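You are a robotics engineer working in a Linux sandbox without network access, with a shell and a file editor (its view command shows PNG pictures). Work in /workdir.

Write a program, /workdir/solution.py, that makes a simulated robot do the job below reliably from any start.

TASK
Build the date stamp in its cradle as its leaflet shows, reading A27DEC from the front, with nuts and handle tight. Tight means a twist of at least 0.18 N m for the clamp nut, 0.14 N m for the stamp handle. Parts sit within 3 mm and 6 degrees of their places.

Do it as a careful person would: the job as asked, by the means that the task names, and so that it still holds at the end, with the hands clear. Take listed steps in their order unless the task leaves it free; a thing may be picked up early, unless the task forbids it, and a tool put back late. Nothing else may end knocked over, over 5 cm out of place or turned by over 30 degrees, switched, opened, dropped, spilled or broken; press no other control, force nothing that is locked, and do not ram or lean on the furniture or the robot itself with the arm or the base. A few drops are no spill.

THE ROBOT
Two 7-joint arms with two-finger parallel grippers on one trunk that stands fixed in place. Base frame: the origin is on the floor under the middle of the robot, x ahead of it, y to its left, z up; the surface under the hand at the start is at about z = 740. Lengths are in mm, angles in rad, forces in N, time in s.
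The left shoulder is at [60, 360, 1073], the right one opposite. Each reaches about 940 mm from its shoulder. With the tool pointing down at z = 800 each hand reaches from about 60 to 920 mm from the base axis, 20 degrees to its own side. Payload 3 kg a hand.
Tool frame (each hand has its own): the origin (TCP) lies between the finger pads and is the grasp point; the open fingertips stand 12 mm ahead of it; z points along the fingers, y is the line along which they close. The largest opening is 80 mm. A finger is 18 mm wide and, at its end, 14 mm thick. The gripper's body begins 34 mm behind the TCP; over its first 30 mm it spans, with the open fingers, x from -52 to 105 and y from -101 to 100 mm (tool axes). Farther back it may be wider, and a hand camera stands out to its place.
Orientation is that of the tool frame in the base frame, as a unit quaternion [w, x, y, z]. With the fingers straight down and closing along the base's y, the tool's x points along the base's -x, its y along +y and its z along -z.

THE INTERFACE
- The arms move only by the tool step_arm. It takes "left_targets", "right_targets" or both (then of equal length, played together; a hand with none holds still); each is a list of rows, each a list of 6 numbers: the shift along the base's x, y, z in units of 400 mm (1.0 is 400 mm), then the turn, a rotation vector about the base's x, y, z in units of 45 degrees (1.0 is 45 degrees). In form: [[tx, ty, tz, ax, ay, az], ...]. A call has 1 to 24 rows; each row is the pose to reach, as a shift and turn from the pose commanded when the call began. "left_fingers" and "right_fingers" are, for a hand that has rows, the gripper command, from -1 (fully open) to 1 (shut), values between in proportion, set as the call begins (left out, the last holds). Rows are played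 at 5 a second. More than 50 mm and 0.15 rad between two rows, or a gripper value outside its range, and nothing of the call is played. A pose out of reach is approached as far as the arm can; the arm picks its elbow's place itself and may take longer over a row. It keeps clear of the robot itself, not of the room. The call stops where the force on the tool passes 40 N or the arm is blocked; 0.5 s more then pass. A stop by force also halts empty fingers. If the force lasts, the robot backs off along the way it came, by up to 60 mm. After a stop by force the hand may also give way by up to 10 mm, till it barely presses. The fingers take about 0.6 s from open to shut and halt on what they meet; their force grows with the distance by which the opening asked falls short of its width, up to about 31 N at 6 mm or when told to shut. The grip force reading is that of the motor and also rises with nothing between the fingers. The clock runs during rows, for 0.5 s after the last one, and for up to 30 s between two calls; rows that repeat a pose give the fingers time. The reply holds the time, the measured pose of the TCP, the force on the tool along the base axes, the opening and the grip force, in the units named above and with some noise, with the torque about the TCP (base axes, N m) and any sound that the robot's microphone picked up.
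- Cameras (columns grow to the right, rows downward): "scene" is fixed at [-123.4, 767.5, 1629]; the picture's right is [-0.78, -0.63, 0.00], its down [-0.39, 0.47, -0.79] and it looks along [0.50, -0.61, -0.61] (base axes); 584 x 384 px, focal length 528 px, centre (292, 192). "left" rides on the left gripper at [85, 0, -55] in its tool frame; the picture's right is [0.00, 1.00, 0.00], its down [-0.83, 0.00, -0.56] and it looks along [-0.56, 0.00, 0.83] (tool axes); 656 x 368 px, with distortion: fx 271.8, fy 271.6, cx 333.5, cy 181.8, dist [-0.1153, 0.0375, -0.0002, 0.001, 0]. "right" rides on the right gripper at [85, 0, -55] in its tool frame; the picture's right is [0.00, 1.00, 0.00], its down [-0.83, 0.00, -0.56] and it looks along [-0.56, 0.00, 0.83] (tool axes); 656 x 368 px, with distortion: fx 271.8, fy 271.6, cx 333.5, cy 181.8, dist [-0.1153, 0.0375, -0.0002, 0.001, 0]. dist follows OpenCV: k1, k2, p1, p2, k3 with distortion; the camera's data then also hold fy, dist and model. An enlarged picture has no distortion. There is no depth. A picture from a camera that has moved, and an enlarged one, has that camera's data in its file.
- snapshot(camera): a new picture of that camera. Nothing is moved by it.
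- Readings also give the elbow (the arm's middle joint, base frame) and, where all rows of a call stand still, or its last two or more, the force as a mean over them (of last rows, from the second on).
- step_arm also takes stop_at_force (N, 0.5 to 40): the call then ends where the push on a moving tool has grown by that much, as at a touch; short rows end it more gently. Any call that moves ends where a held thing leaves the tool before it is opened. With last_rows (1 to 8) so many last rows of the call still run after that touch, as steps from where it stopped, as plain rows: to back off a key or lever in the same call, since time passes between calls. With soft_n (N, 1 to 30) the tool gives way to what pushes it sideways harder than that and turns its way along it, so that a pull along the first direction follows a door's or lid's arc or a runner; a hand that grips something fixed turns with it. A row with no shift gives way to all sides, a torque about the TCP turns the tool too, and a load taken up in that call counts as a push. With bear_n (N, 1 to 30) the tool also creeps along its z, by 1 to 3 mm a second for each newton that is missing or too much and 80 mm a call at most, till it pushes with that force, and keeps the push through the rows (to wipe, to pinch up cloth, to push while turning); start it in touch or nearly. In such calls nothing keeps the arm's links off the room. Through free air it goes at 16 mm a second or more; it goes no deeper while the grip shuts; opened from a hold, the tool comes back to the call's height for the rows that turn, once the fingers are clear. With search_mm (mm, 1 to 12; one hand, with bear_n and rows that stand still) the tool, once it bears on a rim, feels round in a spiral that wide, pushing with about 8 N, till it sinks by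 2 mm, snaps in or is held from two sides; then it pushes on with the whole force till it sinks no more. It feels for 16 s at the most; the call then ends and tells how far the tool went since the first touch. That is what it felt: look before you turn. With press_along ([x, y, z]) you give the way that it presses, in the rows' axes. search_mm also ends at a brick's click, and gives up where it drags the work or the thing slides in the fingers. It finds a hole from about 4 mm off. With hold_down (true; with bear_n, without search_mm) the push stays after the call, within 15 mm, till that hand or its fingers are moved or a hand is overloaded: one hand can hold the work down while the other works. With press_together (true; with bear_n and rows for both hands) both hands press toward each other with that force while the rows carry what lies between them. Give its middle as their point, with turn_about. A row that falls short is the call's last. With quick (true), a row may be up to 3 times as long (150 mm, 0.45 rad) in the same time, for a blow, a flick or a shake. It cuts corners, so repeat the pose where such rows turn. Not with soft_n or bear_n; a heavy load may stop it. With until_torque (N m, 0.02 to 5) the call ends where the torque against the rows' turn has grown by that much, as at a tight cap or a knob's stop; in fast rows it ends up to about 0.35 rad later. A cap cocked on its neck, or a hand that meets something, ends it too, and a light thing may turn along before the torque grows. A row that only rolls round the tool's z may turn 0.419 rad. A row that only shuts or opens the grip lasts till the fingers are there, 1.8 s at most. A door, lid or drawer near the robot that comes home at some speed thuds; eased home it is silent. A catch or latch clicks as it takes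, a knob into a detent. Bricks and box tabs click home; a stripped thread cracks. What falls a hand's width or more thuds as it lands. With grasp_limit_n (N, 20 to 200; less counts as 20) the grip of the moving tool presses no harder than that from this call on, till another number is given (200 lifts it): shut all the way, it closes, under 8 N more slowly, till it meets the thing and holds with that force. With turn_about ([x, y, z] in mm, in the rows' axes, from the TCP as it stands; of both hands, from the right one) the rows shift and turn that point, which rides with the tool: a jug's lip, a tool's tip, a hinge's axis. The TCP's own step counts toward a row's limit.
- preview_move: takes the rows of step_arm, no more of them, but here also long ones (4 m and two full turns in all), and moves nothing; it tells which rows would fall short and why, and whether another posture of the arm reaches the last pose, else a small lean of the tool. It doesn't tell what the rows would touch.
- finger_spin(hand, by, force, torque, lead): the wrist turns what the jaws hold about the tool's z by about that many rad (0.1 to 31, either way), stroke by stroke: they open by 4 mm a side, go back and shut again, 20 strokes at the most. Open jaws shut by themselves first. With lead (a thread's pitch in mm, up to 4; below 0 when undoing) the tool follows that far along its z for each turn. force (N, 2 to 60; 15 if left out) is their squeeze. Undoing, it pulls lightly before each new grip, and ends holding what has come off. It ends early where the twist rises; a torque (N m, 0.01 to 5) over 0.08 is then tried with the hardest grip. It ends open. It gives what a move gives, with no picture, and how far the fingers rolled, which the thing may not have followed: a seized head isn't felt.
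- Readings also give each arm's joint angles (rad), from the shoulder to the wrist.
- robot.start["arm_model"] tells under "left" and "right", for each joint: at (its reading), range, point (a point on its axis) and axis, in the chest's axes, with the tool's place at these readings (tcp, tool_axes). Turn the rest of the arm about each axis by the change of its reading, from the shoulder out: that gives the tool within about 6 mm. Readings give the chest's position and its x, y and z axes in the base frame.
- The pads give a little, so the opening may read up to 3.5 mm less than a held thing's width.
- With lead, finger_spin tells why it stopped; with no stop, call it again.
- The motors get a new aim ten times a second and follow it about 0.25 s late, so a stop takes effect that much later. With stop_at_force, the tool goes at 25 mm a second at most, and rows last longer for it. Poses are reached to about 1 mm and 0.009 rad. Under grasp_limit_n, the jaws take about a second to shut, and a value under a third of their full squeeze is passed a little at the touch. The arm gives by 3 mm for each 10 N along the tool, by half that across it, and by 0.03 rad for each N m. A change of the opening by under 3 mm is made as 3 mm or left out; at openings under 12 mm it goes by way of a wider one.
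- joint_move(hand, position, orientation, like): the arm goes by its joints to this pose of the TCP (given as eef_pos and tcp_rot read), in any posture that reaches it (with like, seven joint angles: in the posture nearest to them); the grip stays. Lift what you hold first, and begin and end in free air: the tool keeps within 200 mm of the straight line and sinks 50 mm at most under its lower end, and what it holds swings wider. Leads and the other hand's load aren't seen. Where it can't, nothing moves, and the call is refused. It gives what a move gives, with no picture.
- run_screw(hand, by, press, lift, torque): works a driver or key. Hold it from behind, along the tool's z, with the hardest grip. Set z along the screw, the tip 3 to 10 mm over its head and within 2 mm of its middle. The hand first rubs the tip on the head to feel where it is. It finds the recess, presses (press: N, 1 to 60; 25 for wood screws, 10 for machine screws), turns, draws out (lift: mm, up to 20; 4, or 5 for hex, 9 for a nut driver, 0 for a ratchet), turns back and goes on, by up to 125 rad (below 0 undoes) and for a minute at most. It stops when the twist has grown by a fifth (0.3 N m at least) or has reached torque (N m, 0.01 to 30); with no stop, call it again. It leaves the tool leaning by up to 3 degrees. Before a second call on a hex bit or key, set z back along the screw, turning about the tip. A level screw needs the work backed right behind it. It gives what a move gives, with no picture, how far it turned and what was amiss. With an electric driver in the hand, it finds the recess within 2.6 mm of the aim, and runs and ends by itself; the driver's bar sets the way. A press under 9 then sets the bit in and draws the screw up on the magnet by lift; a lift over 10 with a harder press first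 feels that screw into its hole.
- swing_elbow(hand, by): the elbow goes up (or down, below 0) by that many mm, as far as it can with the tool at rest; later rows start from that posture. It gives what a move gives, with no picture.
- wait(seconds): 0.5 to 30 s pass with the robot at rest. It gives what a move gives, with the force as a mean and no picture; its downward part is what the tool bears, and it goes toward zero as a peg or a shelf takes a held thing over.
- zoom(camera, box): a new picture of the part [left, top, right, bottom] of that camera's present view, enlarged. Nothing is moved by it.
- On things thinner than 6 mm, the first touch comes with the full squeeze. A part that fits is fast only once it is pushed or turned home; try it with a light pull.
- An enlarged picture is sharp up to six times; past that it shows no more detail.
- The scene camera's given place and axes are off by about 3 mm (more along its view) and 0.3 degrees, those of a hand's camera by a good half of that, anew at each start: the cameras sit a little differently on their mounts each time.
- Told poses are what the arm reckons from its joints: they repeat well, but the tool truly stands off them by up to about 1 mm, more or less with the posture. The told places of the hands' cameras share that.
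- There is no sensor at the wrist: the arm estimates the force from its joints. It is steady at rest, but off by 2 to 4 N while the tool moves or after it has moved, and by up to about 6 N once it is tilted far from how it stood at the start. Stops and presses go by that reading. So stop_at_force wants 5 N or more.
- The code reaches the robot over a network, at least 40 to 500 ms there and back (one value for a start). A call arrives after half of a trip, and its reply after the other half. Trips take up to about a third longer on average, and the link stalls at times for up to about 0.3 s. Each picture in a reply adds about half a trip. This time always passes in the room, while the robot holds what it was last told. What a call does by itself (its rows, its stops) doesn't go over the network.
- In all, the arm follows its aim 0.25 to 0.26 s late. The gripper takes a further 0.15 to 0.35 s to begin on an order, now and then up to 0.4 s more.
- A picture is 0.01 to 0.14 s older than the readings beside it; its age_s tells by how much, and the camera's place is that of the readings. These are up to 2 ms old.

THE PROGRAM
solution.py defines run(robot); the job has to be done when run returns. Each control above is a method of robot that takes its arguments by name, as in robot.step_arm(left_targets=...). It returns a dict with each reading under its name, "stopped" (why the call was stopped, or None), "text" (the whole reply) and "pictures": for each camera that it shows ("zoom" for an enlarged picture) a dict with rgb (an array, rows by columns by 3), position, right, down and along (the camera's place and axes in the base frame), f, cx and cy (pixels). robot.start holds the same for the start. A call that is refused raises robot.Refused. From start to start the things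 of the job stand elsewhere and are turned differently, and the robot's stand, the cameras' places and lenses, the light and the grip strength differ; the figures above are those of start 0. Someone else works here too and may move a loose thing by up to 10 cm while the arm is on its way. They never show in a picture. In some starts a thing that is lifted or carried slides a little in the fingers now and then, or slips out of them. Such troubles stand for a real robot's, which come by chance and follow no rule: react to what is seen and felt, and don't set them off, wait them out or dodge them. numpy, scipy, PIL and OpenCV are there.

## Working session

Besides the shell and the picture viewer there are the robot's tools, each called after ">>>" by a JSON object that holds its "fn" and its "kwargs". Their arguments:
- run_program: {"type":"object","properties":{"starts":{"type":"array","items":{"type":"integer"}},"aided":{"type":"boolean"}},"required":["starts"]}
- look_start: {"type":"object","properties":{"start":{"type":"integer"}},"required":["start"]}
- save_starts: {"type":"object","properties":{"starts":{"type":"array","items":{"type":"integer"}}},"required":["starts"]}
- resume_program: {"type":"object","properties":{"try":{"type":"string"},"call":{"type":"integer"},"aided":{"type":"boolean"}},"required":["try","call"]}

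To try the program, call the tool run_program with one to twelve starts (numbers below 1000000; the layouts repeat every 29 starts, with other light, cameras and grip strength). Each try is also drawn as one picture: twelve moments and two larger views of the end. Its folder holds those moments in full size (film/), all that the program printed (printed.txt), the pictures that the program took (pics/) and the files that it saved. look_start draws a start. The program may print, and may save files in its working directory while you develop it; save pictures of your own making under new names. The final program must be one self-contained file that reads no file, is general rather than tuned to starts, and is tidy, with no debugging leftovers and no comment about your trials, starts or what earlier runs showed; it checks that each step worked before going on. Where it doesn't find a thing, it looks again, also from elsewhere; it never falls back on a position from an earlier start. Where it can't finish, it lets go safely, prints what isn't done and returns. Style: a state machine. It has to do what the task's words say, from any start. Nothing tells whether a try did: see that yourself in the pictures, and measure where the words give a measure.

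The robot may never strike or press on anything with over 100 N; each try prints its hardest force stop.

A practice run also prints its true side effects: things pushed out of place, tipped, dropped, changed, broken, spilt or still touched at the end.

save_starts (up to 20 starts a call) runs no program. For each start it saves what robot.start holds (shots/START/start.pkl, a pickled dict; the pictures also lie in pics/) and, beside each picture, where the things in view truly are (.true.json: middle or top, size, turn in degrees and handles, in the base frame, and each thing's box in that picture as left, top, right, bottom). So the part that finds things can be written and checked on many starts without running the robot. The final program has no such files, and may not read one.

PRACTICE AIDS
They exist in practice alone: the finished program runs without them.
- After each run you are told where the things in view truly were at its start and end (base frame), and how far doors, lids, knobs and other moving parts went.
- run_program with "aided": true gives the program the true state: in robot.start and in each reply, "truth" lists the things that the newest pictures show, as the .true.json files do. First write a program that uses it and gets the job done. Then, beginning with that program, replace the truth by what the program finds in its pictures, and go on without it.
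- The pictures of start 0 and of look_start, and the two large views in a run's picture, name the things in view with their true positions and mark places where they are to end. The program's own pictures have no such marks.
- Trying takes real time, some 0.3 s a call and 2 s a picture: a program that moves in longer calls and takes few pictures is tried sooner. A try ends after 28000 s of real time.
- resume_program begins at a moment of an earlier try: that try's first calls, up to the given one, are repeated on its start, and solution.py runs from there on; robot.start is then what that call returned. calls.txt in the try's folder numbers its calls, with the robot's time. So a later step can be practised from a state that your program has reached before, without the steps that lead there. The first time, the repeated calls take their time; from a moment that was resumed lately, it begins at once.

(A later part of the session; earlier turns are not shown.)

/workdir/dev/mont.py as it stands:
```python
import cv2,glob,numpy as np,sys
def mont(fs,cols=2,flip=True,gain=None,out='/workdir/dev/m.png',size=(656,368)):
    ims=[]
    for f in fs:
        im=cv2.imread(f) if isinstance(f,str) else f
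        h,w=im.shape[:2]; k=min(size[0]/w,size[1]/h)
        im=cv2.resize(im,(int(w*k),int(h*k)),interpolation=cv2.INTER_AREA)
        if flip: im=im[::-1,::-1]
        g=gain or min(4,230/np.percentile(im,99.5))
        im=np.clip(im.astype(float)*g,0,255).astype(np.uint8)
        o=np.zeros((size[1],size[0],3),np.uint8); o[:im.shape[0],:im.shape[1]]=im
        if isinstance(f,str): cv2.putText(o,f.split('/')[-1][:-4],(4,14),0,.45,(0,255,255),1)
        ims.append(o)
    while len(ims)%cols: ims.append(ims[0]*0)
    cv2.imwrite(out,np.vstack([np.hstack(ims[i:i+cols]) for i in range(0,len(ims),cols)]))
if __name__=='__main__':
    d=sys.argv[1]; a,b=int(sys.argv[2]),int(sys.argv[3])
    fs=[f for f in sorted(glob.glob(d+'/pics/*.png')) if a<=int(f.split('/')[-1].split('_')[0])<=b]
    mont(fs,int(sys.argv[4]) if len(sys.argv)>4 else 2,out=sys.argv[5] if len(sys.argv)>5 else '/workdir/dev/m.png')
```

```bash
cd /workdir && cat src/c_fitting.py src/d_arm.py
```

```text
# ---------------------------------------------------------------------------
# Pictures, and fitting a body's edges to them
# ---------------------------------------------------------------------------

def sample(image, uv, border=cv2.BORDER_REPLICATE):
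    """Bilinear values of an image at a 2-D array of pixel positions."""
    return cv2.remap(image, uv.astype(np.float32), None, cv2.INTER_LINEAR, borderMode=border)


def blur(image, sigma):
    return cv2.GaussianBlur(image, (0, 0), sigma)


def local_mean(image, mask, sigma):
    mask = np.float32(mask)
    return blur(image * mask, sigma) / (blur(mask, sigma) + 1e-4)


class Camera:
    def __init__(self, pose, f, centre, size):
        self.pose, self.eye, self.f = pose, pose[:3, 3], f
        self.centre, self.size = np.asarray(centre), np.asarray(size)

    def project(self, points):
        local = (np.asarray(points) - self.eye) @ self.pose[:3, :3]
        return local[..., :2] / np.maximum(local[..., 2:], 1.0) * self.f + self.centre

    def on_level(self, uv, z):
        flat = (np.asarray(uv) - self.centre) / self.f
        rays = np.concatenate([flat, np.ones_like(flat[..., :1])], -1) @ self.pose[:3, :3].T
        return self.eye + rays * ((z - self.eye[2]) / np.minimum(rays[..., 2:], -0.02))

    def grid(self):
        return np.dstack(np.meshgrid(*map(np.arange, self.size)))

    def inside(self, uv, margin=3):
        return ((uv >= margin) & (uv < self.size - 1 - margin)).all(-1)

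    def scale(self, point):
        """Pixels per mm at a point."""
        return self.f / max((point - self.eye) @ self.pose[:3, 2], 1.0)

    def draw(self, shape, pose):
        """For each pixel, the number of the body's piece that shows there, or -1."""
        canvas = np.full(self.size[::-1], -1, np.int16)
        pieces = [apply(inverse(self.pose) @ pose, points) for points, _ in shape.pieces]
        for k in np.argsort([-norm(points.mean(0)) for points in pieces]):
            ahead = pieces[k][:, 2] > 20
            a, b = pieces[k][ahead, None], pieces[k][~ahead]
            cuts = a + (b - a) * (a[..., 2:] - 20) / (a[..., 2:] - b[:, 2:])
            points = np.vstack([a[:, 0], cuts.reshape(-1, 3)])
            if len(points):
                uv = np.rint(points[:, :2] / points[:, 2:] * self.f + self.centre)
                cv2.fillConvexPoly(canvas, cv2.convexHull(np.int32(uv)), int(k))
        return canvas


class View(Camera):
    """An undistorted picture with its camera; blockers are (shape, pose) pairs in the way."""

    def __init__(self, picture, pose, blockers=()):
        self.rgb = picture['rgb'].astype(np.float32)
        super().__init__(pose, picture['f'], (picture['cx'] - 0.5, picture['cy'] - 0.5),
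                         self.rgb.shape[1::-1])
        self.blockers = list(blockers)
        self.tone = blur(np.log(self.rgb + 40), 0.7)
        self.light = blur(self.rgb, 0.7)
        self.grain = 1.5 * np.median(norm(self.tone[::3, 2:] - self.tone[::3, :-2], axis=2)) / 2
        red, green, blue = cv2.split(np.log(blur(self.rgb, 1) + 4))
        self.tints = np.dstack([red - blue, green - (red + blue) / 2, (red + green + blue) / 3])
        self.paint = {}

    def behind(self, blockers):
        view = copy.copy(self)
        view.blockers = self.blockers + list(blockers)
        return view

    def shows(self, points, margin=3):
        seen = self.inside(self.project(points), margin)
        for shape, pose in self.blockers:
            back = inverse(pose)
            eye = apply(back, self.eye)
            rays = apply(back, points) - eye
            near = seen & (norm(np.cross(unit(rays), shape.middle - eye), axis=1) < shape.radius)
            if near.any():
                seen[near] = shape.cast(eye, unit(rays[near]))[0] > norm(rays[near], axis=1) - 0.5
        return seen

    def sort_colours(self, table_tint):
        """Work out a mask for each colour of part, judged against the table's colour."""
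        alike = norm(self.tints[..., :2] - table_tint[:2], axis=2) < 0.1
        if alike.mean() > 0.1:
            table_tint = np.median(self.tints[alike][::7], axis=0)
        warm, green, light = cv2.split(self.tints - np.float32(table_tint))
        table = (abs(warm + 0.03) < 0.16) & (abs(green) < 0.09) & (light > -0.9)
        light = light - local_mean(light, table, 25)
        grey = (warm > 0.13) & (warm < 0.6) & (green < 0.09)
        black = (light < -0.8) & (warm > -0.25) & (warm < 0.6) & (green < 0.09) | grey & (light < -0.3)
        masks = {'table': table, 'print': ~table, 'black': black, 'white': grey & (light > -0.6),
                 'green': (green > 0.09) & (warm < 0.6), 'blue': warm < -0.25,
                 'red': (warm > 0.55) & (green < -0.1), 'wood': (warm > 0.6) & (green > -0.1),
                 'brass': (warm > 0.8) & (green > 0.08), 'rubber': (light < -0.5) & (warm > 0)}
        self.paint = {colour: np.float32(mask) for colour, mask in masks.items()}
        span = np.clip(14 * self.scale(self.on_level(self.size / 2, TABLE_Z)), 8, 60)
        teal, clear = green - 0.15 * warm - 0.1 * light, 0
        for ground, weight in (('table', 1), ('green', 0.4)):
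            mask = cv2.erode(self.paint[ground], np.ones((5, 5)))
            excess = local_mean(teal, mask, 1.2) - local_mean(teal, mask, span)
            clear += weight * mask * np.clip(excess / 0.025, -1, 1)
        self.paint['clear'] = clear
        return self


class Outline:
    """The edge samples of a body that one view shows."""

    def __init__(self, shape, pose, view, most=900):
        index = np.flatnonzero(shape.visible_edges(apply(inverse(pose), view.eye)))
        index = index[view.shows(apply(pose, shape.points[index]))]
        self.index = index[::len(index) // most + 1]
        self.points, self.tangents = shape.points[self.index], shape.tangents[self.index]
        self.edge_of = shape.edge_of[self.index]
        self.view = view

    def pixels(self, pose):
        """Picture positions of the samples and the directions across their edges."""
        uv = self.view.project(apply(pose, self.points))
        along = unit(self.view.project(apply(pose, self.points + 0.1 * self.tangents)) - uv)
        return uv, along[:, ::-1] * [1, -1]

    def steps(self, image, uv, across, reach):
        """Size of the picture's change across each edge, at offsets of -reach to reach px."""
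        offsets = np.arange(-reach - 1, reach + 2)[None, :, None]
        line = uv[:, None] + offsets * across[:, None]
        along = across[:, None, ::-1] * [1, -1]
        profile = sum(sample(image, line + k * along) for k in (-3, -1.5, 0, 1.5, 3)) / 5
        change = (profile[:, 2:] - profile[:, :-2]) / 2
        same = (self.edge_of[1:] == self.edge_of[:-1]) & (norm(uv[1:] - uv[:-1], axis=1) < 25)
        total, count = change.copy(), np.ones(len(uv))
        for here, there in ((np.s_[1:], np.s_[:-1]), (np.s_[:-1], np.s_[1:])):
            total[here] += change[there] * same[:, None, None]
            count[here] += same
        return norm(total, axis=2) / count[:, None]

    def ridges(self, uv, across, reach):
        """Edge evidence of 0 to 1 at the offsets where the change peaks."""
        size = self.steps(self.view.tone, uv, across, reach + 2)
        peak = size >= ndimage.maximum_filter1d(size, 5, axis=1)
        excess = np.maximum(size - 0.5 * self.view.grain, 0)
        return (peak * excess / (excess + 0.012 + self.view.grain))[:, 2:-2]

    def match(self, pose, reach):
        """Nearby picture edges: their positions, directions and strengths."""
        uv, across = self.pixels(pose)
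        offsets = np.arange(-reach, reach + 1)
        ridges = self.ridges(uv, across, reach)
        best = (ridges * np.exp(-0.5 * (offsets / (0.8 * reach)) ** 2)).argmax(1)
        uv = uv + across * offsets[best, None]
        size = self.steps(self.view.light, uv, across, 2)
        weight = np.maximum(size - 0.4 * size[:, 1:4].max(1, keepdims=True), 1e-9)
        fine = np.clip(weight @ np.arange(-2, 3) / weight.sum(1), -1, 1)
        return uv + across * fine[:, None], across, ridges[np.arange(len(uv)), best]

    def misses(self, pose, found, across):
        return ((self.view.project(apply(pose, self.points)) - found) * across).sum(1)

    def slopes(self, pose, freedom, across):
        """Pixels that the samples move across their edges for each row of freedom."""
        uv = self.view.project(apply(pose, self.points))
        return np.transpose([self.misses(moved(pose, row * 1e-3), uv, across) * 1e3
                             for row in freedom])


def outlines(shape, pose, views, most=900):
    found = [Outline(shape, pose, view, most) for view in views]
    return [outline for outline in found if len(outline.points) > 5]


def freedom(shifts, turns=(0, 0, 0), axes=np.eye(4)):
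    """Rows of pose changes, each as large as its expected error (mm, degrees)."""
    rows = np.diag(np.r_[shifts, np.multiply(turns, DEG)])
    rows = np.hstack([rows[:, :3] @ axes[:3, :3].T, rows[:, 3:] @ axes[:3, :3].T])
    return rows[norm(rows, axis=1) > 0]


def search(shape, pose, views, free, trials=500):
    """Coarse fit: a shrinking random search for the pose whose edges best meet the pictures'."""
    random = np.random.default_rng(0)
    for spread in (1.0, 0.3):
        tables = []
        for outline in outlines(shape, pose, views, 300):
            uv, across = outline.pixels(pose)
            slopes = outline.slopes(pose, free * spread, across)
            typical = np.percentile(norm(slopes, axis=1), 75)
            reach = int(np.clip(2.5 * typical, 5, 90))
            tables.append((outline.ridges(uv, across, reach), slopes, reach, typical))
        if not tables:
            break
        best = np.zeros((1, len(free)))
        for width in (1.0, 0.5, 0.25, 0.12, 0.06):
            tries = best[random.integers(len(best), size=trials)]
            tries = np.vstack([best, tries + width * random.normal(size=tries.shape)])
            score = np.zeros(len(tries))
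            for ridges, slopes, reach, typical in tables:
                slack = max(1.0, 0.3 * width * typical)
                half = min(int(2 * slack), reach)
                bell = -0.25 * (np.arange(-half, half + 1) / slack) ** 2
                table = ndimage.grey_dilation(ridges, structure=bell[None], mode='constant')
                table[:, [0, -1]] = 0
                at = np.clip(np.rint(tries @ slopes.T).astype(int) + reach, 0, 2 * reach)
                score += table[np.arange(len(table)), at].mean(1) / len(tables)
            best = tries[np.argsort(0.004 * (tries ** 2).sum(1) - score)[:12]]
        pose = moved(pose, best[0] @ free * spread)
    return pose


def refine(shape, pose, views, free, reaches=(5, 3, 2), prior=None):
    """Fine fit by robust least squares, held lightly to the prior pose."""
    done = np.zeros(len(free))
    if prior is not None:
        done = np.linalg.lstsq(free.T, step_between(prior, pose), rcond=None)[0]
    for reach in reaches:
        matches = [(o, *o.match(pose, reach)) for o in outlines(shape, pose, views)]
        if not matches:
            break
        slopes = np.vstack([o.slopes(pose, free, across) for o, _, across, _ in matches])
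        strength = np.concatenate([m[3] for m in matches])
        for _ in range(4):
            miss = np.concatenate([o.misses(pose, uv, across) for o, uv, across, _ in matches])
            weighted = slopes.T * (0.1 * strength ** 2 / (1 + (miss / (0.35 * reach)) ** 2))
            step = -np.linalg.solve(weighted @ slopes + np.eye(len(free)), weighted @ miss + done)
            done += step
            pose = moved(pose, step @ free)
    return pose


def support(shape, pose, views):
    """How well the pictures' edges bear out a pose, from 0 to 1."""
    scores = []
    for outline in outlines(shape, pose, views):
        slack = max(1.2, 0.3 * outline.view.scale(apply(pose, shape.middle)))
        uv, across, strength = outline.match(pose, int(2 * slack + 0.5))
        scores.append(strength * np.exp(-0.5 * (outline.misses(pose, uv, across) / slack) ** 2))
    return float(np.concatenate(scores).mean()) if scores else 0.0


def fit(shape, pose, views, free):
    """The best pose near a guess, and its support."""
    found = refine(shape, search(shape, pose, views, free), views, free, prior=pose)
    return found, support(shape, found, views)


# ---------------------------------------------------------------------------
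# An arm with its gripper and its camera
# ---------------------------------------------------------------------------

DOWN = turn(Y * np.pi)
MOUNT = shift(85, 0, -55) @ turn(-Y * np.arcsin(0.5625)) @ turn(Z * np.pi / 2)
ROW_UNITS = np.repeat([400, 45 * DEG], 3)
WIDEST = 80.0
ROLL_MIDDLE = -45 * DEG   # middle of the last joint's range


def tool_pose(position, yaw=0.0, tilt=(0, 0, 0)):
    return shift(position) @ turn(tilt) @ turn(Z * yaw) @ DOWN


def tilt_of(tool):
    """Rotation vector from straight down to the way that the fingers point."""
    axis = np.cross(-Z, tool[:3, 2])
    return unit(axis) * np.arctan2(norm(axis), -tool[2, 2])


class Arm:
    def __init__(self, robot, side):
        self.robot, self.side = robot, side
        self.sign = 1 if side == 'left' else -1
        chest = shift(robot.start['chest position'])
        chest[:3, :3] = np.transpose(robot.start['chest axes'])
        self.shoulder = apply(chest, robot.start['arm_model'][side]['point'][0])
        self.lens = robot.snapshot(camera=side)['pictures'][side]
        self.mount = MOUNT
        self.read(robot.start)
        self.aim = self.tool

    def read(self, reply):
        def reading(name):
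            return np.array(reply[f'{self.side}_{name}'], float)

        self.tool = shift(reading('eef_pos'))
        self.tool[:3, :3] = Rotation.from_quat(np.roll(reading('tcp_rot'), -1)).as_matrix()
        self.joints = reading('joint angles')
        self.force, self.torque = reading('ft_force'), reading('wrist_torque')
        self.opening = float(reading('grip_width'))
        return reply

    def coordinates(self, tool, roll=ROLL_MIDDLE):
        """Position, tilt and yaw of a tool pose; the yaw is the one nearest to a wrist angle."""
        tilt = tilt_of(tool)
        near = heading(tool[:3, 3] - self.shoulder) + self.sign * roll
        return np.r_[tool[:3, 3], tilt, near + wrap(heading(-(turn(-tilt) @ tool)[:3, 0]) - near)]

    def path(self, waypoints, step=40.0, angle=0.13):
        """Evenly spaced poses through the waypoints, turning the way that the wrist allows."""
        poses, a = [], self.coordinates(self.aim, self.joints[6])
        for waypoint in waypoints:
            b = self.coordinates(waypoint)
            if abs(wrap(b[6] - a[6])) < 0.3:
                b[6] = a[6] + wrap(b[6] - a[6])
            count = int(np.ceil(max(norm(b[:3] - a[:3]) / step, norm(b[3:] - a[3:]) / angle, 1)))
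            poses += [tool_pose(c[:3], c[6], c[3:6]) for c in np.linspace(a, b, count + 1)[1:]]
            a = b
        return poses

    def rows(self, poses):
        rows = [(step_between(self.aim, pose) / ROW_UNITS).tolist() for pose in poses]
        return {f'{self.side}_targets': rows}

    def play(self, poses, opening=None, **options):
        """Go through poses, a row each; returns why the arm was stopped, or None."""
        if opening is not None:
            options[f'{self.side}_fingers'] = float(np.clip(1 - 2 * opening / WIDEST, -1, 1))
        for first in range(0, len(poses), 22):
            part = poses[first:first + 22]
            stopped = self.read(self.robot.step_arm(**self.rows(part), **options))['stopped']
            miss = step_between(part[-1], self.tool)
            if stopped or norm(miss[:3]) > 8 or norm(miss[3:]) > 0.06:
                self.aim = self.tool
                return stopped or 'fell short'
            self.aim = part[-1]
        return None

    def move(self, *waypoints, step=40.0, rest=2, **options):
        return self.play(self.path(waypoints, step) + [waypoints[-1]] * rest, **options)

    def set_fingers(self, opening, **options):
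        self.play([self.aim] * 5, opening, **options)

    def can_follow(self, waypoints):
        poses = self.path(waypoints, 600, 1.2)
        try:
            return 'every row is in reach' in self.robot.preview_move(**self.rows(poses))['text']
        except self.robot.Refused:
            return False

    def zoom(self, frame):
        picture = self.robot.zoom(camera=self.side, box=[int(v) for v in frame])['pictures']['zoom']
        return View(picture, self.tool @ self.mount, fingers_at(self.tool, self.opening))

    def look_at(self, points):
        """An enlarged view that just takes in the points."""
        lens = self.lens
        local = apply(inverse(self.tool @ self.mount), points)
        flat = np.clip(local[:, :2] / np.maximum(local[:, 2:], 20), -1.4, 1.4)
        r2 = (flat ** 2).sum(1, keepdims=True)
        uv = flat * (1 + lens['dist'][0] * r2 + lens['dist'][1] * r2 ** 2) * lens['f']
        size = np.array(lens['rgb'].shape[1::-1])
        uv = np.clip(uv + (lens['cx'], lens['cy']), 0, size)
        half = size / 2 * np.clip((np.ptp(uv, axis=0) / size).max(), 1 / 6, 1)
        middle = np.clip((uv.min(0) + uv.max(0)) / 2, half, size - half)
        return self.zoom(np.r_[middle - half, middle + half])

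    def calibrate(self):
        """Find how the camera sits on the gripper from pictures of the two open fingers."""
        fingers = [pose for _, pose in fingers_at(np.eye(4), self.opening)]
        pieces = [(apply(pose, p), colour) for pose in fingers for p, colour in FINGER.pieces]
        views = [self.look_at(apply(self.tool @ pose, box((-14, 14), (-4, 28), (-24, 16))))
                 for pose in fingers]
        for view in views:
            view.blockers = []
        eye = shift(self.mount[:3, 3])
        pair = Shape([(apply(inverse(eye), p), colour) for p, colour in pieces], spacing=0.6)
        seen, score = fit(pair, self.tool @ eye, views, freedom((2.5, 2.5, 2.5), (0.2, 0.2, 0.2)))
        if score > 0.5:
            self.mount = eye @ inverse(seen) @ self.tool @ self.mount
        return score > 0.5
```

```bash
cd /workdir && cat src/e_world.py; cat dev/w1.py dev/env.py dev/build.py
```

```text
# ---------------------------------------------------------------------------
# What lies on the table, and how it is found in pictures
# ---------------------------------------------------------------------------

class Kind:
    """A sort of thing: its shape, how many there are and the ways that it can lie."""

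    def __init__(self, name, shape, colour, count=1, tips=(), symmetry=2):
        self.name, self.shape, self.colour = name, shape, colour
        self.count, self.symmetry = count, symmetry
        self.rests = []
        for tip in (np.zeros(3), *tips):
            lying = turn(tip * DEG)
            centre = apply(lying, Z * shape.middle[2])
            self.rests.append(shift(*-centre[:2], -apply(lying, shape.corners)[:, 2].min()) @ lying)
        self.solid = np.vstack([points for points, paint in shape.pieces if paint != 'vague'])
        self.centre = (self.solid.min(0) + self.solid.max(0)) / 2
        self.least_shown = 0.4 if shape is LEAFLET else 0.8
        self.radius = norm(self.solid - self.centre, axis=1).max()

    def attitudes(self):
        """Every way that it can lie, at every yaw that looks different."""
        for rest in self.rests:
            span = 2 * np.pi / (self.symmetry if abs(rest[2, 2]) > 0.99 else 1)
            for yaw in np.linspace(0, span, int(span * min(self.radius, 80) / 5) + 1, endpoint=False):
                yield turn(Z * yaw) @ rest


LEAFLET_KIND = Kind('leaflet', LEAFLET, 'print', symmetry=1)
CRADLE_KIND = Kind('cradle', CRADLE, 'green')
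FRAME_KIND = Kind('frame', FRAME, 'white', tips=[90 * X])
COVER_KIND = Kind('cover', COVER, 'clear')
NUT_KIND = Kind('nut', NUT, 'black', 2, [90 * Y, 180 * Y], symmetry=12)
HANDLE_KIND = Kind('handle', HANDLE, 'red', 1, [83.7 * Y, 180 * Y], symmetry=12)
TYPE_KINDS = {colour: Kind('type', shape, colour, sum(c == colour for c, _ in GLYPHS.values()),
                           [90 * Y, 90 * X, 180 * Y]) for colour, shape in TYPES.items()}
KINDS = [LEAFLET_KIND, CRADLE_KIND, *[Kind('holder', shape, 'wood') for shape in HOLDERS],
         Kind('rest', REST, 'wood'), FRAME_KIND, HANDLE_KIND, *TYPE_KINDS.values(), NUT_KIND,
         COVER_KIND]


class Thing:
    def __init__(self, kind, pose, score=0.0):
        self.kind, self.shape, self.pose, self.score = kind, kind.shape, pose, score
        self.glyph, self.legibility = None, 0.0
        self.fixed = kind in (LEAFLET_KIND, CRADLE_KIND)

    @property
    def centre(self):
        return apply(self.pose, self.kind.centre)

    @property
    def corners(self):
        return apply(self.pose, self.shape.corners)

    def read_glyph(self, view):
        """Read a type's character, and turn its pose so that the character is upright."""
        flat = np.dstack(np.meshgrid(np.linspace(-6.75, 6.75, 28), np.linspace(9.75, -9.75, 40), [0]))
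        faces = ((shift(0, 0, TYPE_HEIGHT), 1.0), (shift(0, -12, 24.7) @ turn(X * np.pi / 2), 0.64))
        self.glyph, self.legibility = None, 0.0
        for pose, (face, size) in itertools.product((self.pose, self.pose @ turn(Z * np.pi)), faces):
            face = pose @ face
            if unit(view.eye - face[:3, 3]) @ face[:3, 2] < 0.2:
                continue
            patch = sample(view.light, view.project(apply(face, flat * size))).sum(2)
            patch = -patch if self.kind.colour == 'white' else patch
            for glyph, picture in GLYPH_PICTURES.items():
                match = cv2.matchTemplate(patch, picture[2:-2, 1:-1], cv2.TM_CCOEFF_NORMED).max()
                if GLYPHS[glyph][0] == self.kind.colour and match > max(self.legibility, 0.6):
                    self.glyph, self.legibility, self.pose = glyph, float(match), pose


def table_tint(views):
    """The table's colour in one camera's views: the commonest among the bluer ones."""
    tints = np.vstack([view.tints[::6, ::6].reshape(-1, 3) for view in views])
    tint = np.median(tints[tints[:, 0] < np.percentile(tints[:, 0], 35)], axis=0)
    for _ in range(3):
        tint = np.median(tints[norm(tints[:, :2] - tint[:2], axis=1) < 0.1], axis=0)
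    return tint


def proposals(kind, view, paint, spot, reach):
    """Poses on the table near a spot, each with how well it covers its colours; best first."""
    pitch = 1 + kind.radius / 40
    margin, half = int(reach / pitch), int((1.15 * kind.radius + 18) / pitch)
    height = view.eye[2] - spot[2]
    above = Camera(shift(view.eye) @ DOWN, height / pitch, (0, 0), (2 * half + 1,) * 2)
    above.centre = half - above.project(spot)
    window = Camera(above.pose, above.f, above.centre + margin, above.size + 2 * margin)
    uv = view.project(window.on_level(window.grid(), spot[2]))
    colours = [colour for colour in paint if colour in kind.shape.colours]
    evidence = np.dstack([sample(paint[colour], uv, cv2.BORDER_CONSTANT) for colour in colours])
    owns = kind.shape.colours[:, None] == np.array(colours)
    found = []
    for lying in kind.attitudes():
        centre = apply(lying, kind.centre)
        level = TABLE_Z + centre[2]
        pose = shift(above.on_level((half, half), level) - centre) @ lying
        drawn = above.draw(kind.shape, pose)
        inner = np.float32(owns[drawn])
        rim = cv2.dilate(inner.max(2), np.ones((7, 7))) * (drawn < 0)
        template = inner / max(inner.sum(), 1) - 0.6 * rim[..., None] / max(rim.sum(), 1)
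        _, score, _, at = cv2.minMaxLoc(cv2.matchTemplate(evidence, template, cv2.TM_CCORR))
        found.append((score, shift(window.on_level(np.add(at, half), level) - centre) @ lying))
    return sorted(found, key=lambda proposal: -proposal[0])


def likely_poses(kind, view, paint, spot, reach):
    """The few clearly different poses that a patch of colour suggests."""
    found = proposals(kind, view, paint, spot, reach)
    least = max(0.25 if kind is COVER_KIND else 0.42, found[0][0] - 0.12)
    poses = []
    for score, pose in found:
        if score > least and all(norm(turn_between(pose, other)) > 0.5 for other in poses):
            poses.append(pose)
    return poses[:6]


def bare_share(thing, views):
    """How much of an opaque thing's silhouettes shows bare table."""
    bare = [view.paint['table'][view.draw(thing.shape, thing.pose) >= 0] for view in views]
    return 0 if thing.kind is COVER_KIND else np.concatenate(bare + [[0]]).mean()


def best_fit(kind, guesses, views):
    """The thing that the views bear out best, starting from rough poses."""
    things = []
    for guess in guesses:
        slack = 1.2 + kind.radius / 40
        sight = np.r_[unit(views[0].eye - apply(guess, kind.centre)), 0, 0, 0]
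        free = np.vstack([freedom((slack, slack, 0), (0, 0, 2 + 70 / kind.radius)), 3 * sight])
        starts = [guess]
        if kind is COVER_KIND:
            free = np.vstack([free, 6 * sight, freedom((0, 0, 0), (8, 4, 0), guess)])
            starts = [moved(guess, 8 * sight) @ turn(X * roll * DEG) for roll in (0, -20, 20)]
        for start in starts:
            thing = Thing(kind, *fit(kind.shape, start, views, free))
            if kind.name == 'type':
                thing.read_glyph(views[0])
            things.append(thing)
    return max(things, key=merit, default=None)


def merit(thing):
    sunk = max(0, TABLE_Z - 2.5 - thing.corners[:, 2].min())
    return thing.score + 0.25 * thing.legibility + 0.08 * thing.pose[2, 2] - 0.02 * sunk


class World:
    def __init__(self):
        self.things = []
        self.table = None

    def all_of(self, kind):
        return [thing for thing in self.things if thing.kind is kind]

    def map_table(self, views):
        """Find the table's edges from where its colour shows."""
        xs, ys = np.arange(200, 1200, 4), np.arange(-800, 800, 4)
        cells = np.dstack(np.meshgrid(xs, ys, [TABLE_Z]))
        bare = np.max([sample(view.paint['table'], view.project(cells), cv2.BORDER_CONSTANT)
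                       for view in views], axis=0)
        spans = [line[filled > 0.35 * filled.max()] for line, filled in
                 ((xs, bare.sum(0)), (ys, bare.sum(1)))]
        self.table = np.transpose([(span[0], span[-1]) for span in spans])

    def inland(self, points):
        """How far points lie inside the table's edge."""
        return np.minimum(points[..., :2] - self.table[0], self.table[1] - points[..., :2]).min(-1)

    def among(self, view, thing):
        """The view with everything opaque but this thing in the way."""
        return view.behind((other.shape, other.pose) for other in self.things
                           if other is not thing and other.kind is not COVER_KIND)

    def is_gone(self, thing, view):
        """Whether a view has a thing's place in plain sight, and its colour is not there."""
        if thing.fixed or thing.kind is COVER_KIND:
            return False
        if not self.among(view, thing).shows(apply(thing.pose, thing.shape.bounds(-2)), 12).all():
            return False
        own = thing.shape.colours[view.draw(thing.shape, thing.pose)] == thing.kind.colour
        return view.paint[thing.kind.colour][own].mean() < 0.4

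    def study(self, views):
        """Forget what has gone from its place, and look for whatever is missing."""
        self.things = [thing for thing in self.things
                       if not any(self.is_gone(thing, view) for view in views)]
        if len(self.things) == sum(kind.count for kind in KINDS):
            return
        paints = [self.paint_on_table(view) for view in views]
        for thing in self.things:
            self.explain(thing, views, paints)
        for kind in KINDS:
            if len(self.all_of(kind)) == kind.count:
                continue
            found = [thing for view, paint in zip(views, paints)
                     for thing in self.candidates(kind, view, paint)
                     if bare_share(thing, views) < (0.12 if kind is LEAFLET_KIND else 0.6)]
            for thing in sorted(found, key=merit, reverse=True):
                known = self.all_of(kind)
                if len(known) < kind.count and all(norm(thing.centre - k.centre) > 15 for k in known):
                    self.things.append(thing)
                    self.explain(thing, views, paints)

    def paint_on_table(self, view):
        """A view's colour masks without the room and the fingers."""
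        inland = self.inland(view.on_level(view.grid()[::4, ::4], TABLE_Z))
        inland = cv2.resize(np.float32(inland), tuple(view.size))
        free = np.all([view.draw(*blocker) < 0 for blocker in view.blockers], axis=0)
        return {colour: mask * (free & (inland > 2)) for colour, mask in view.paint.items()}

    @staticmethod
    def explain(thing, views, paints):
        """Rub out of the masks what a known thing accounts for."""
        for view, paint in zip(views, paints):
            covered = cv2.dilate(np.uint8(view.draw(thing.shape, thing.pose) >= 0), np.ones((5, 5)))
            bears_others = thing.kind.colour in ('wood', 'green', 'clear')
            for colour in [thing.kind.colour] if bears_others else paint:
                paint[colour] *= 1 - covered

    def candidates(self, kind, view, paint):
        """Things of a kind that the patches of its colour may be."""
        scale = view.scale(view.on_level(view.size / 2, TABLE_Z))
        width = int(scale * np.clip(kind.radius / 4, 12, 40))
        patches = cv2.blur(paint[kind.colour], (width, width))
        for _ in range(kind.count + 4):
            _, fill, _, at = cv2.minMaxLoc(patches)
            if fill < 0.4:
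                return
            spot = view.on_level(at, TABLE_Z + 15)
            cv2.circle(patches, at, int(0.8 * kind.radius * view.scale(spot)), 0, -1)
            guesses = [pose for pose in likely_poses(kind, view, paint, spot, 0.9 * kind.radius)
                       if view.shows(apply(pose, kind.solid)).mean() > kind.least_shown]
            thing = best_fit(kind, guesses, [self.among(view, None)])
            if thing and thing.score > 0.3:
                patches[view.draw(thing.shape, thing.pose) >= 0] = 0
                yield thing


exec(open('dev/env.py').read())
def svviews(s):
    d=load(s); E=[e for e in d['shots'] if e['tag']=='survey']
    vs=[View(e['c'],camera_pose(e['c']),fingers_at(told_tool(e['r'],e['h']),80)) for e in E]
    for h in ('left','right'):
        mine=[v for v,e in zip(vs,E) if e['h']==h]; t=table_tint(mine)
        for v in mine: v.sort_colours(t)
    return vs,d['truth']
def compare(w,truth,verbose=False):
    out=[]; left=list(w.things); sc={}
    for t in truth:
        n=t['name'].split()[-1]; c=[x for x in left if x.kind.name==n]
        d=[norm(apply(x.pose,x.shape.middle)-t['centre']) for x in c]
        if not c or min(d)>30: out.append('MISSING '+t['name']); continue
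        x=c[int(np.argmin(d))]; left.remove(x); tilt=np.arccos(np.clip(x.pose[2,2],-1,1))/DEG
        per=360 if n in('type','leaflet') else 30 if n=='nut' else 180
        dy=0 if n in('handle','nut') else (heading(x.pose[:3,0])/DEG-t['yaw']+per/2)%per-per/2
        bad=n=='type' and x.glyph!=GL[t['name'][:-5]]; sc[n]=min(sc.get(n,1),round(x.score,2))
        if verbose or bad or min(d)>9 or abs(dy)>6 or abs(tilt-t['tilt'])>6: out.append('%s %s d=%.0f yaw%+.0f tilt %.0f/%d s=%.2f'%(t['name'],x.glyph or '',min(d),dy,tilt,t['tilt'],x.score))
    out+=['FALSE %s %s %.2f'%(x.kind.name,x.centre,x.score) for x in left if x.kind.name not in('cradle','leaflet')]+['%s %s %.2f'%(x.kind.name[:3],desc(x.pose)[:4].round(),x.score) for x in left if x.kind.name in('cradle','leaflet')]
    return '; '.join(out)+' | '+' '.join('%s%.2f'%(k[:3],v) for k,v in sorted(sc.items()))
if __name__=='__main__':
  for s in list(map(int,sys.argv[1:])) or SV:
    t0=time.time(); vs,tr=svviews(s); w=World(); w.map_table(vs); w.study(vs)
    print(s,'%.0fs'%(time.time()-t0),w.table.ravel(),compare(w,tr),flush=True)
  mont([draw(v,[(t.shape,t.pose) for t in w.things],1) for v in vs],2,gain=1)
import glob,pickle,sys,time
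sys.path.insert(0,'/workdir/dev')
from mont import mont
for _f in sorted(glob.glob('/workdir/src/*.py')): exec(compile(open(_f).read(),_f,'exec'))
np.set_printoptions(suppress=True,precision=2,linewidth=170)
from scipy.optimize import least_squares
def draw(view,items,up=2,crop=False):
    im=cv2.resize(view.rgb[...,::-1],None,fx=up,fy=up,interpolation=cv2.INTER_CUBIC)
    im=np.clip(im*min(3,230/np.percentile(im,99.5)),0,255).astype(np.uint8); al=[]
    for shape,pose in items:
        o=Outline(shape,pose,view,3000)
        for u in (view.project(apply(pose,o.points))+.5)*up-.5:
            al.append(u); x,y=np.rint(u).astype(int); im[y:y+(2 if up>1 else 1),x:x+(2 if up>1 else 1)]=(255,0,255)
    if crop and al:
        lo=np.maximum(np.min(al,0)-30,0).astype(int); hi=(np.max(al,0)+30).astype(int); im=im[lo[1]:hi[1],lo[0]:hi[0]]
    return im
def told_tool(r,h):
    q=r[h+'_tcp_rot']; T=shift(r[h+'_eef_pos']); T[:3,:3]=Rotation.from_quat([*q[1:],q[0]]).as_matrix(); return T
def ortho(view,T,w,h,res):
    a,b=np.meshgrid((np.arange(w)-(w-1)/2)*res,-(np.arange(h)-(h-1)/2)*res)
    return sample(view.rgb,view.project(apply(T,np.dstack([a,b,0*a]))),cv2.BORDER_CONSTANT)[...,::-1].copy()
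def pts(shape,corners,idx):
    s=shape.samples[idx]; a=corners[s[:,0].astype(int)]; b=corners[s[:,1].astype(int)]
    return a+(b-a)*s[:,4:]
def corners_of(m): return np.vstack([p for p,_ in m[0]]+list(m[1]))
def measure(make,par,fixed,poses,views,free,reaches=(6,4,3,2,2),spacing=1.5,sig=1.):
    """fit shape parameters, each view with its own small pose change"""
    par=dict(par); names=[k for k in par if k not in fixed]; par0=dict(par); nf=len(free); x=np.zeros(len(names)+nf*len(views))
    def un(x):
        p=dict(par0); p.update({k:par0[k]+x[i] for i,k in enumerate(names)})
        return p,[moved(T,x[len(names)+nf*i:][:nf]@free) for i,T in enumerate(poses)]
    for reach in reaches:
        par,P=un(x); sh=Shape(*make(**par),spacing=spacing)
        M=[]
        for T,v in zip(P,views):
            o=Outline(sh,T,v,1500); M.append((o,*o.match(T,reach)))
        def res(x):
            p,P=un(x); c=corners_of(make(**p)); r=[]
            for T,(o,uv,ac,w) in zip(P,M):
                e=((o.view.project(apply(T,pts(sh,c,o.index)))-uv)*ac).sum(1); s=.35*reach
                r.append(w*np.sign(e)*s*np.sqrt(np.log1p((e/s)**2)))
            return np.r_[np.concatenate(r),x[:len(names)]/sig,x[len(names):]*2]
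        s=least_squares(res,x,method='lm',max_nfev=8*(len(x)+1),diff_step=None); x=s.x
    par,P=un(x); sh=Shape(*make(**par),spacing=spacing)
    sd=np.sqrt(np.diag(np.linalg.inv(s.jac.T@s.jac)))
    print(' '.join('%s=%.2f(%.2f)'%(k,par[k],sd[i]) for i,k in enumerate(names)))
    print('support',np.array([support(sh,T,[v]) for T,v in zip(P,views)]))
    return sh,P,par
SV=[1,3,5,7,8,10,16,17,18,21,22,26]
def load(s): return pickle.load(open(f'/workdir/runs/007_start{s}/sv.pkl','rb'))
GL={'letter a':'A','letter b':'B','letter c':'C','letter d':'D','letter e':'E','figure two':'2','figure three':'3','figure four':'4','figure seven':'7'}
K=np.array([1,1,1,57.3,57.3,57.3])
def desc(T): return np.r_[T[:3,3],heading(T[:3,0])/DEG,turn_between(turn(Z*heading(T[:3,0])),T)[:2]/DEG]
def V(e,mount=None): return View(e['c'],e['tool']@(e['mount'] if mount is None else mount),fingers_at(e['tool'],e['opening']))
def measure2(make,par,fixed,groups,free,reaches=(8,6,4,3,2,2),spacing=1.,sig=1.,jit=.12):
    """groups: (pose, views); views of a group share the pose up to a small jitter"""
    names=[k for k in par if k not in fixed]; par0=dict(par); nf=len(free); views=[v for _,vs in groups for v in vs]; gi=[i for i,(_,vs) in enumerate(groups) for v in vs]
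    n0=len(names); n1=n0+nf*len(groups); x=np.zeros(n1+3*len(views))
    def un(x):
        p=dict(par0); p.update({k:par0[k]+x[i] for i,k in enumerate(names)})
        return p,[shift(x[n1+3*j:][:3]*jit)@moved(groups[g][0],x[n0+nf*g:][:nf]@free) for j,g in enumerate(gi)]
    for reach in reaches:
        par,P=un(x); sh=Shape(*make(**par),spacing=spacing); M=[]
        for T,v in zip(P,views):
            o=Outline(sh,T,v,1500); M.append((o,*o.match(T,reach)))
        def res(x):
            p,P=un(x); c=corners_of(make(**p)); r=[]
            for T,(o,uv,ac,w) in zip(P,M):
                e=((o.view.project(apply(T,pts(sh,c,o.index)))-uv)*ac).sum(1); s=.35*reach
                r.append(.4*w*np.sign(e)*s*np.sqrt(np.log1p((e/s)**2)))
            return np.r_[np.concatenate(r),x[:n0]/sig,x[n0:]]
        s=least_squares(res,x,method='trf',max_nfev=8); x=s.x
    par,P=un(x); sh=Shape(*make(**par),spacing=spacing)
    sd=np.sqrt(np.diag(np.linalg.inv(s.jac.T@s.jac)))
    print(' '.join('%s=%.2f(%.2f)'%(k,par[k],sd[i]) for i,k in enumerate(names)))
    print('support',np.array([support(sh,T,[v]) for T,v in zip(P,views)]),'jitter',np.abs(x[n1:]).max()*jit)
    return sh,P,par
def geo0(tag):
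    cal=pickle.load(open('/workdir/dev/cal0.pkl','rb'))
    return cal,[e for e in pickle.load(open('/workdir/runs/006_start0/geo.pkl','rb')) if e['tag']==tag]
def camera_pose(picture):
    u, _, vt = np.linalg.svd(np.c_[picture['right'], picture['down'], picture['along']])
    pose = shift(picture['position'])
    pose[:3, :3] = u @ vt
    return pose


import glob,sys
# usage: build.py [upto-letter] [extra files...]
args=sys.argv[1:]
upto=args.pop(0) if args and len(args[0])==1 else 'z'
fs=[f for f in sorted(glob.glob('/workdir/src/*.py')) if f.split('/')[-1][0]<=upto]+args
open('/workdir/solution.py','w').write('\n\n\n'.join(open(f).read().strip('\n') for f in fs)+'\n')
```

```bash
cd /workdir; cat dev/p0.py dev/p1a.py dev/p3.py dev/p6.py
```

```text
np.set_printoptions(suppress=True,precision=2,linewidth=170)
def at(x,y,z,yaw): return shift(x,y,z)@turn(Z*yaw*DEG)
def desc(T): return np.r_[T[:3,3],heading(T[:3,0])/DEG,np.arccos(np.clip(T[2,2],-1,1))/DEG]
def around(shape,pose,m): 
    lo,hi=shape.corners.min(0)-m,shape.corners.max(0)+m
    return apply(pose,box(*zip(lo,hi)))
def up(T,h): return shift(0,0,h)@T
def goto(a,T,z=880):
    a.move(up(a.aim,max(0,z-a.aim[2,3])),up(T,max(0,z-T[2,3])),T)

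import pickle
LOG=[]
_z=Arm.zoom
def _zoom(self,frame):
    picture = self.robot.zoom(camera=self.side, box=[int(v) for v in frame])['pictures']['zoom']
    LOG.append(dict(side=self.side,c=picture,tool=self.tool,mount=self.mount,opening=self.opening,tag=TAG[0]))
    return View(picture, self.tool @ self.mount, fingers_at(self.tool, self.opening))
Arm.zoom=_zoom
TAG=['']
K=np.array([1,1,1,57.3,57.3,57.3])
def dump(): pickle.dump(LOG,open('log.pkl','wb'))
def pick(a,shape,pose,grip,w,tilt=0):
    goto(a,up(pose@grip,60)); a.set_fingers(w+16)
    v=a.look_at(around(shape,pose,6)); p2,s=fit(shape,pose,[v],freedom((2,2,1+tilt),(tilt,tilt/3,2),pose))
    print('seen',desc(p2),round(s,2))
    st=a.move(up(p2@grip,15),rest=0); st=a.move(p2@grip,step=5,stop_at_force=8)
    print(' down',bool(st),step_between(p2@grip,a.tool)*[1,1,1,57,57,57],a.force)
    a.set_fingers(0); print(' shut',a.opening,a.force)
    hold=inverse(a.tool)@p2
    a.move(up(a.aim,60))
    v=a.look_at(around(shape,a.tool@hold,4)); p3,s=fit(shape,a.tool@hold,[v],freedom((1,1,1),(1,1,1)))
    print(' held',step_between(inverse(grip),hold)*[1,1,1,57,57,57],step_between(inverse(grip),inverse(a.tool)@p3)*[1,1,1,57,57,57],round(s,2))
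    return inverse(p3)@a.tool
def put(a,goal,grip,h,w,release=True):
    T=goal@grip
    goto(a,up(T,h)); e=step_between(up(T,h),a.tool); print(' over',e*[1,1,1,57,57,57],a.force)
    T2=shift(-e[0]*.7,-e[1]*.7,0)@T
    TAG[0]=('over',goal); a.look_at(apply(goal,box((-100,100),(-30,30),(0,30))) if w>35 else apply(goal,box((-15,15),(-15,15),(-5,h+20))))
    st=a.move(up(T2,-6),step=2.5,stop_at_force=7); print(' in',bool(st),step_between(T,a.tool)*[1,1,1,57,57,57],a.force)
    if release:
        a.set_fingers(w+12); a.move(up(a.aim,60))
def check(a,shape,pose,bl=()):
    v=a.look_at(around(shape,pose,6)); v.blockers+=bl; p,s=fit(shape,pose,[v],freedom((1,1,1),(.5,.5,1)))
    print(' check',step_between(pose,p)*[1,1,1,57,57,57],round(s,2)); return p
def run(robot):
    L,R=Arm(robot,'left'),Arm(robot,'right')
    for a in (L,R):
        a.move(tool_pose((450,a.sign*480,1000))); print(a.calibrate(),step_between(MOUNT,a.mount)*[1,1,1,57,57,57])
    C=at(636,-74,740,-90); vs=[]
    for yaw in (-40,40):
        goto(R,tool_pose((636,-74,850),yaw*DEG)); vs.append(R.look_at(around(CRADLE,C,6)))
    C,s=fit(CRADLE,C,vs,freedom((3,3,2),(0,0,1))); print('cradle',desc(C),s)
    g=pick(R,FRAME,at(476,-179,740,-99),shift(0,0,15)@turn(Z*np.pi)@DOWN,40)
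    F=C@shift(0,0,POCKET_Z); put(R,F,g,18,40); F=check(R,FRAME,F,[(CRADLE,C)])
    done=[(FRAME,F)]
    for i,(a,x,y,yaw) in enumerate([(L,723,314,-130),(R,520,26,-26),(R,448,-22,172),(L,726,161,-143),(R,455,88,67),(R,542,-143,112)]):
        o=R if a is L else L
        if abs(o.tool[1,3])<470: goto(o,tool_pose((450,o.sign*480,1000)))
        sh=TYPES[GLYPHS[TEXT[i]][0]]; print(TEXT[i])
        flip=(a is R)!=(i==4)
        g=pick(a,sh,at(x,y,740,yaw),shift(0,0,33.5)@turn(Z*np.pi*flip)@DOWN,24)
        G=F@shift((i-2.5)*SLOT_PITCH,0,TYPE_Z); put(a,G,g,36,24); check(a,sh,G,done); done.append((sh,G))

    print('cover')
    g=pick(R,COVER,shift(557,-459,759)@turn(Z*113*DEG)@turn(-Y*7*DEG)@shift(0,0,-8.5)@turn(Z*np.pi),shift(0,0,13)@turn(Z*np.pi)@DOWN,36,2)
    G=F@shift(0,0,COVER_Z); put(R,G,g,22,36); check(R,COVER,G)
    print('nut')
    g=pick(R,NUT,at(628,-234.4,740,10.5),shift(0,0,18)@turn(-Z*15*DEG)@DOWN,26)
    G=F@shift(73,0,COVER_Z+7)@turn(Z*105*DEG); put(R,G,g,16,26,False)
    print(repr(F)); dump()
def extra(r): return [l for l in r['text'].split('\n') if not l.startswith(('left','right','chest','clock'))]
def run(robot):
    R=Arm(robot,'right'); R.mount=moved(MOUNT,np.array([1.25,-2.27,-0.59,-0.05,0.,0.06])/K)
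    F=at(635.0,-75.06,760.6,-90); G1=F@shift(73,0,COVER_Z+7); G2=F@shift(-73,0,COVER_Z+7)
    def nut(G):
        P=shift(R.tool[:3,3]-[0,0,18]); v=R.look_at(around(NUT,P,8))
        p,s=max((fit(NUT,P@turn(Z*a),[v],freedom((1,1,1.5),(.5,.5,8))) for a in (0,.26)),key=lambda r:r[1]); return np.r_[(inverse(G)@p)[:3,3],desc(p)[3]%30,s]
    def spin(G,by,**k):
        r=R.read(robot.finger_spin(hand='right',by=by,lead=1.25,**k)); R.aim=R.tool; n=nut(G); print(extra(r),n,round(R.joints[6],2),R.tool[2,3],r['clock']); return n
    def to(G,h): goto(R,tool_pose(G[:3,3]+[0,0,h+18]),850)
    h1=spin(G1,8)[2]
    g=pick(R,NUT,at(724,-193,740,29),shift(0,0,18)@turn(Z*15*DEG)@DOWN,26)
    put(R,G2@turn(Z*75*DEG),g,16,26,False)
    h2=8
    while h2>1.2: h2=spin(G2,min(31,(h2-.6)/1.25*6.28))[2]
    to(G1,h1); h1=spin(G1,max(.2,(h1-.1)*5))[2]
    to(G2,h2); h2=spin(G2,12)[2]
    to(G1,h1); h1=spin(G1,6,torque=.25)[2]
    to(G2,h2); h2=spin(G2,6,torque=.25)[2]
    n=nut(G2); R.move(tool_pose(apply(G2,n[:3])+[0,0,18],(n[3]+15+90)*DEG))
    def tq(n=8):
        t=[]
        for _ in range(n): r=R.read(robot.wait(seconds=.5)); t.append(R.torque[2])
        return np.array([np.mean(t),np.std(t)])*100
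    R.move(R.aim@turn(Z*30*DEG)); print('free',tq())
    R.set_fingers(0,grasp_limit_n=200); print('shut',tq(),R.opening,nut(G2))
    for i in range(16):
        T=R.aim@turn(Z*.04); r=R.read(robot.step_arm(**R.rows([T,T]))); R.aim=T
        print(i,extra(r),tq(5),round(desc(R.tool)[3],1),R.opening,nut(G2)[2:])
```

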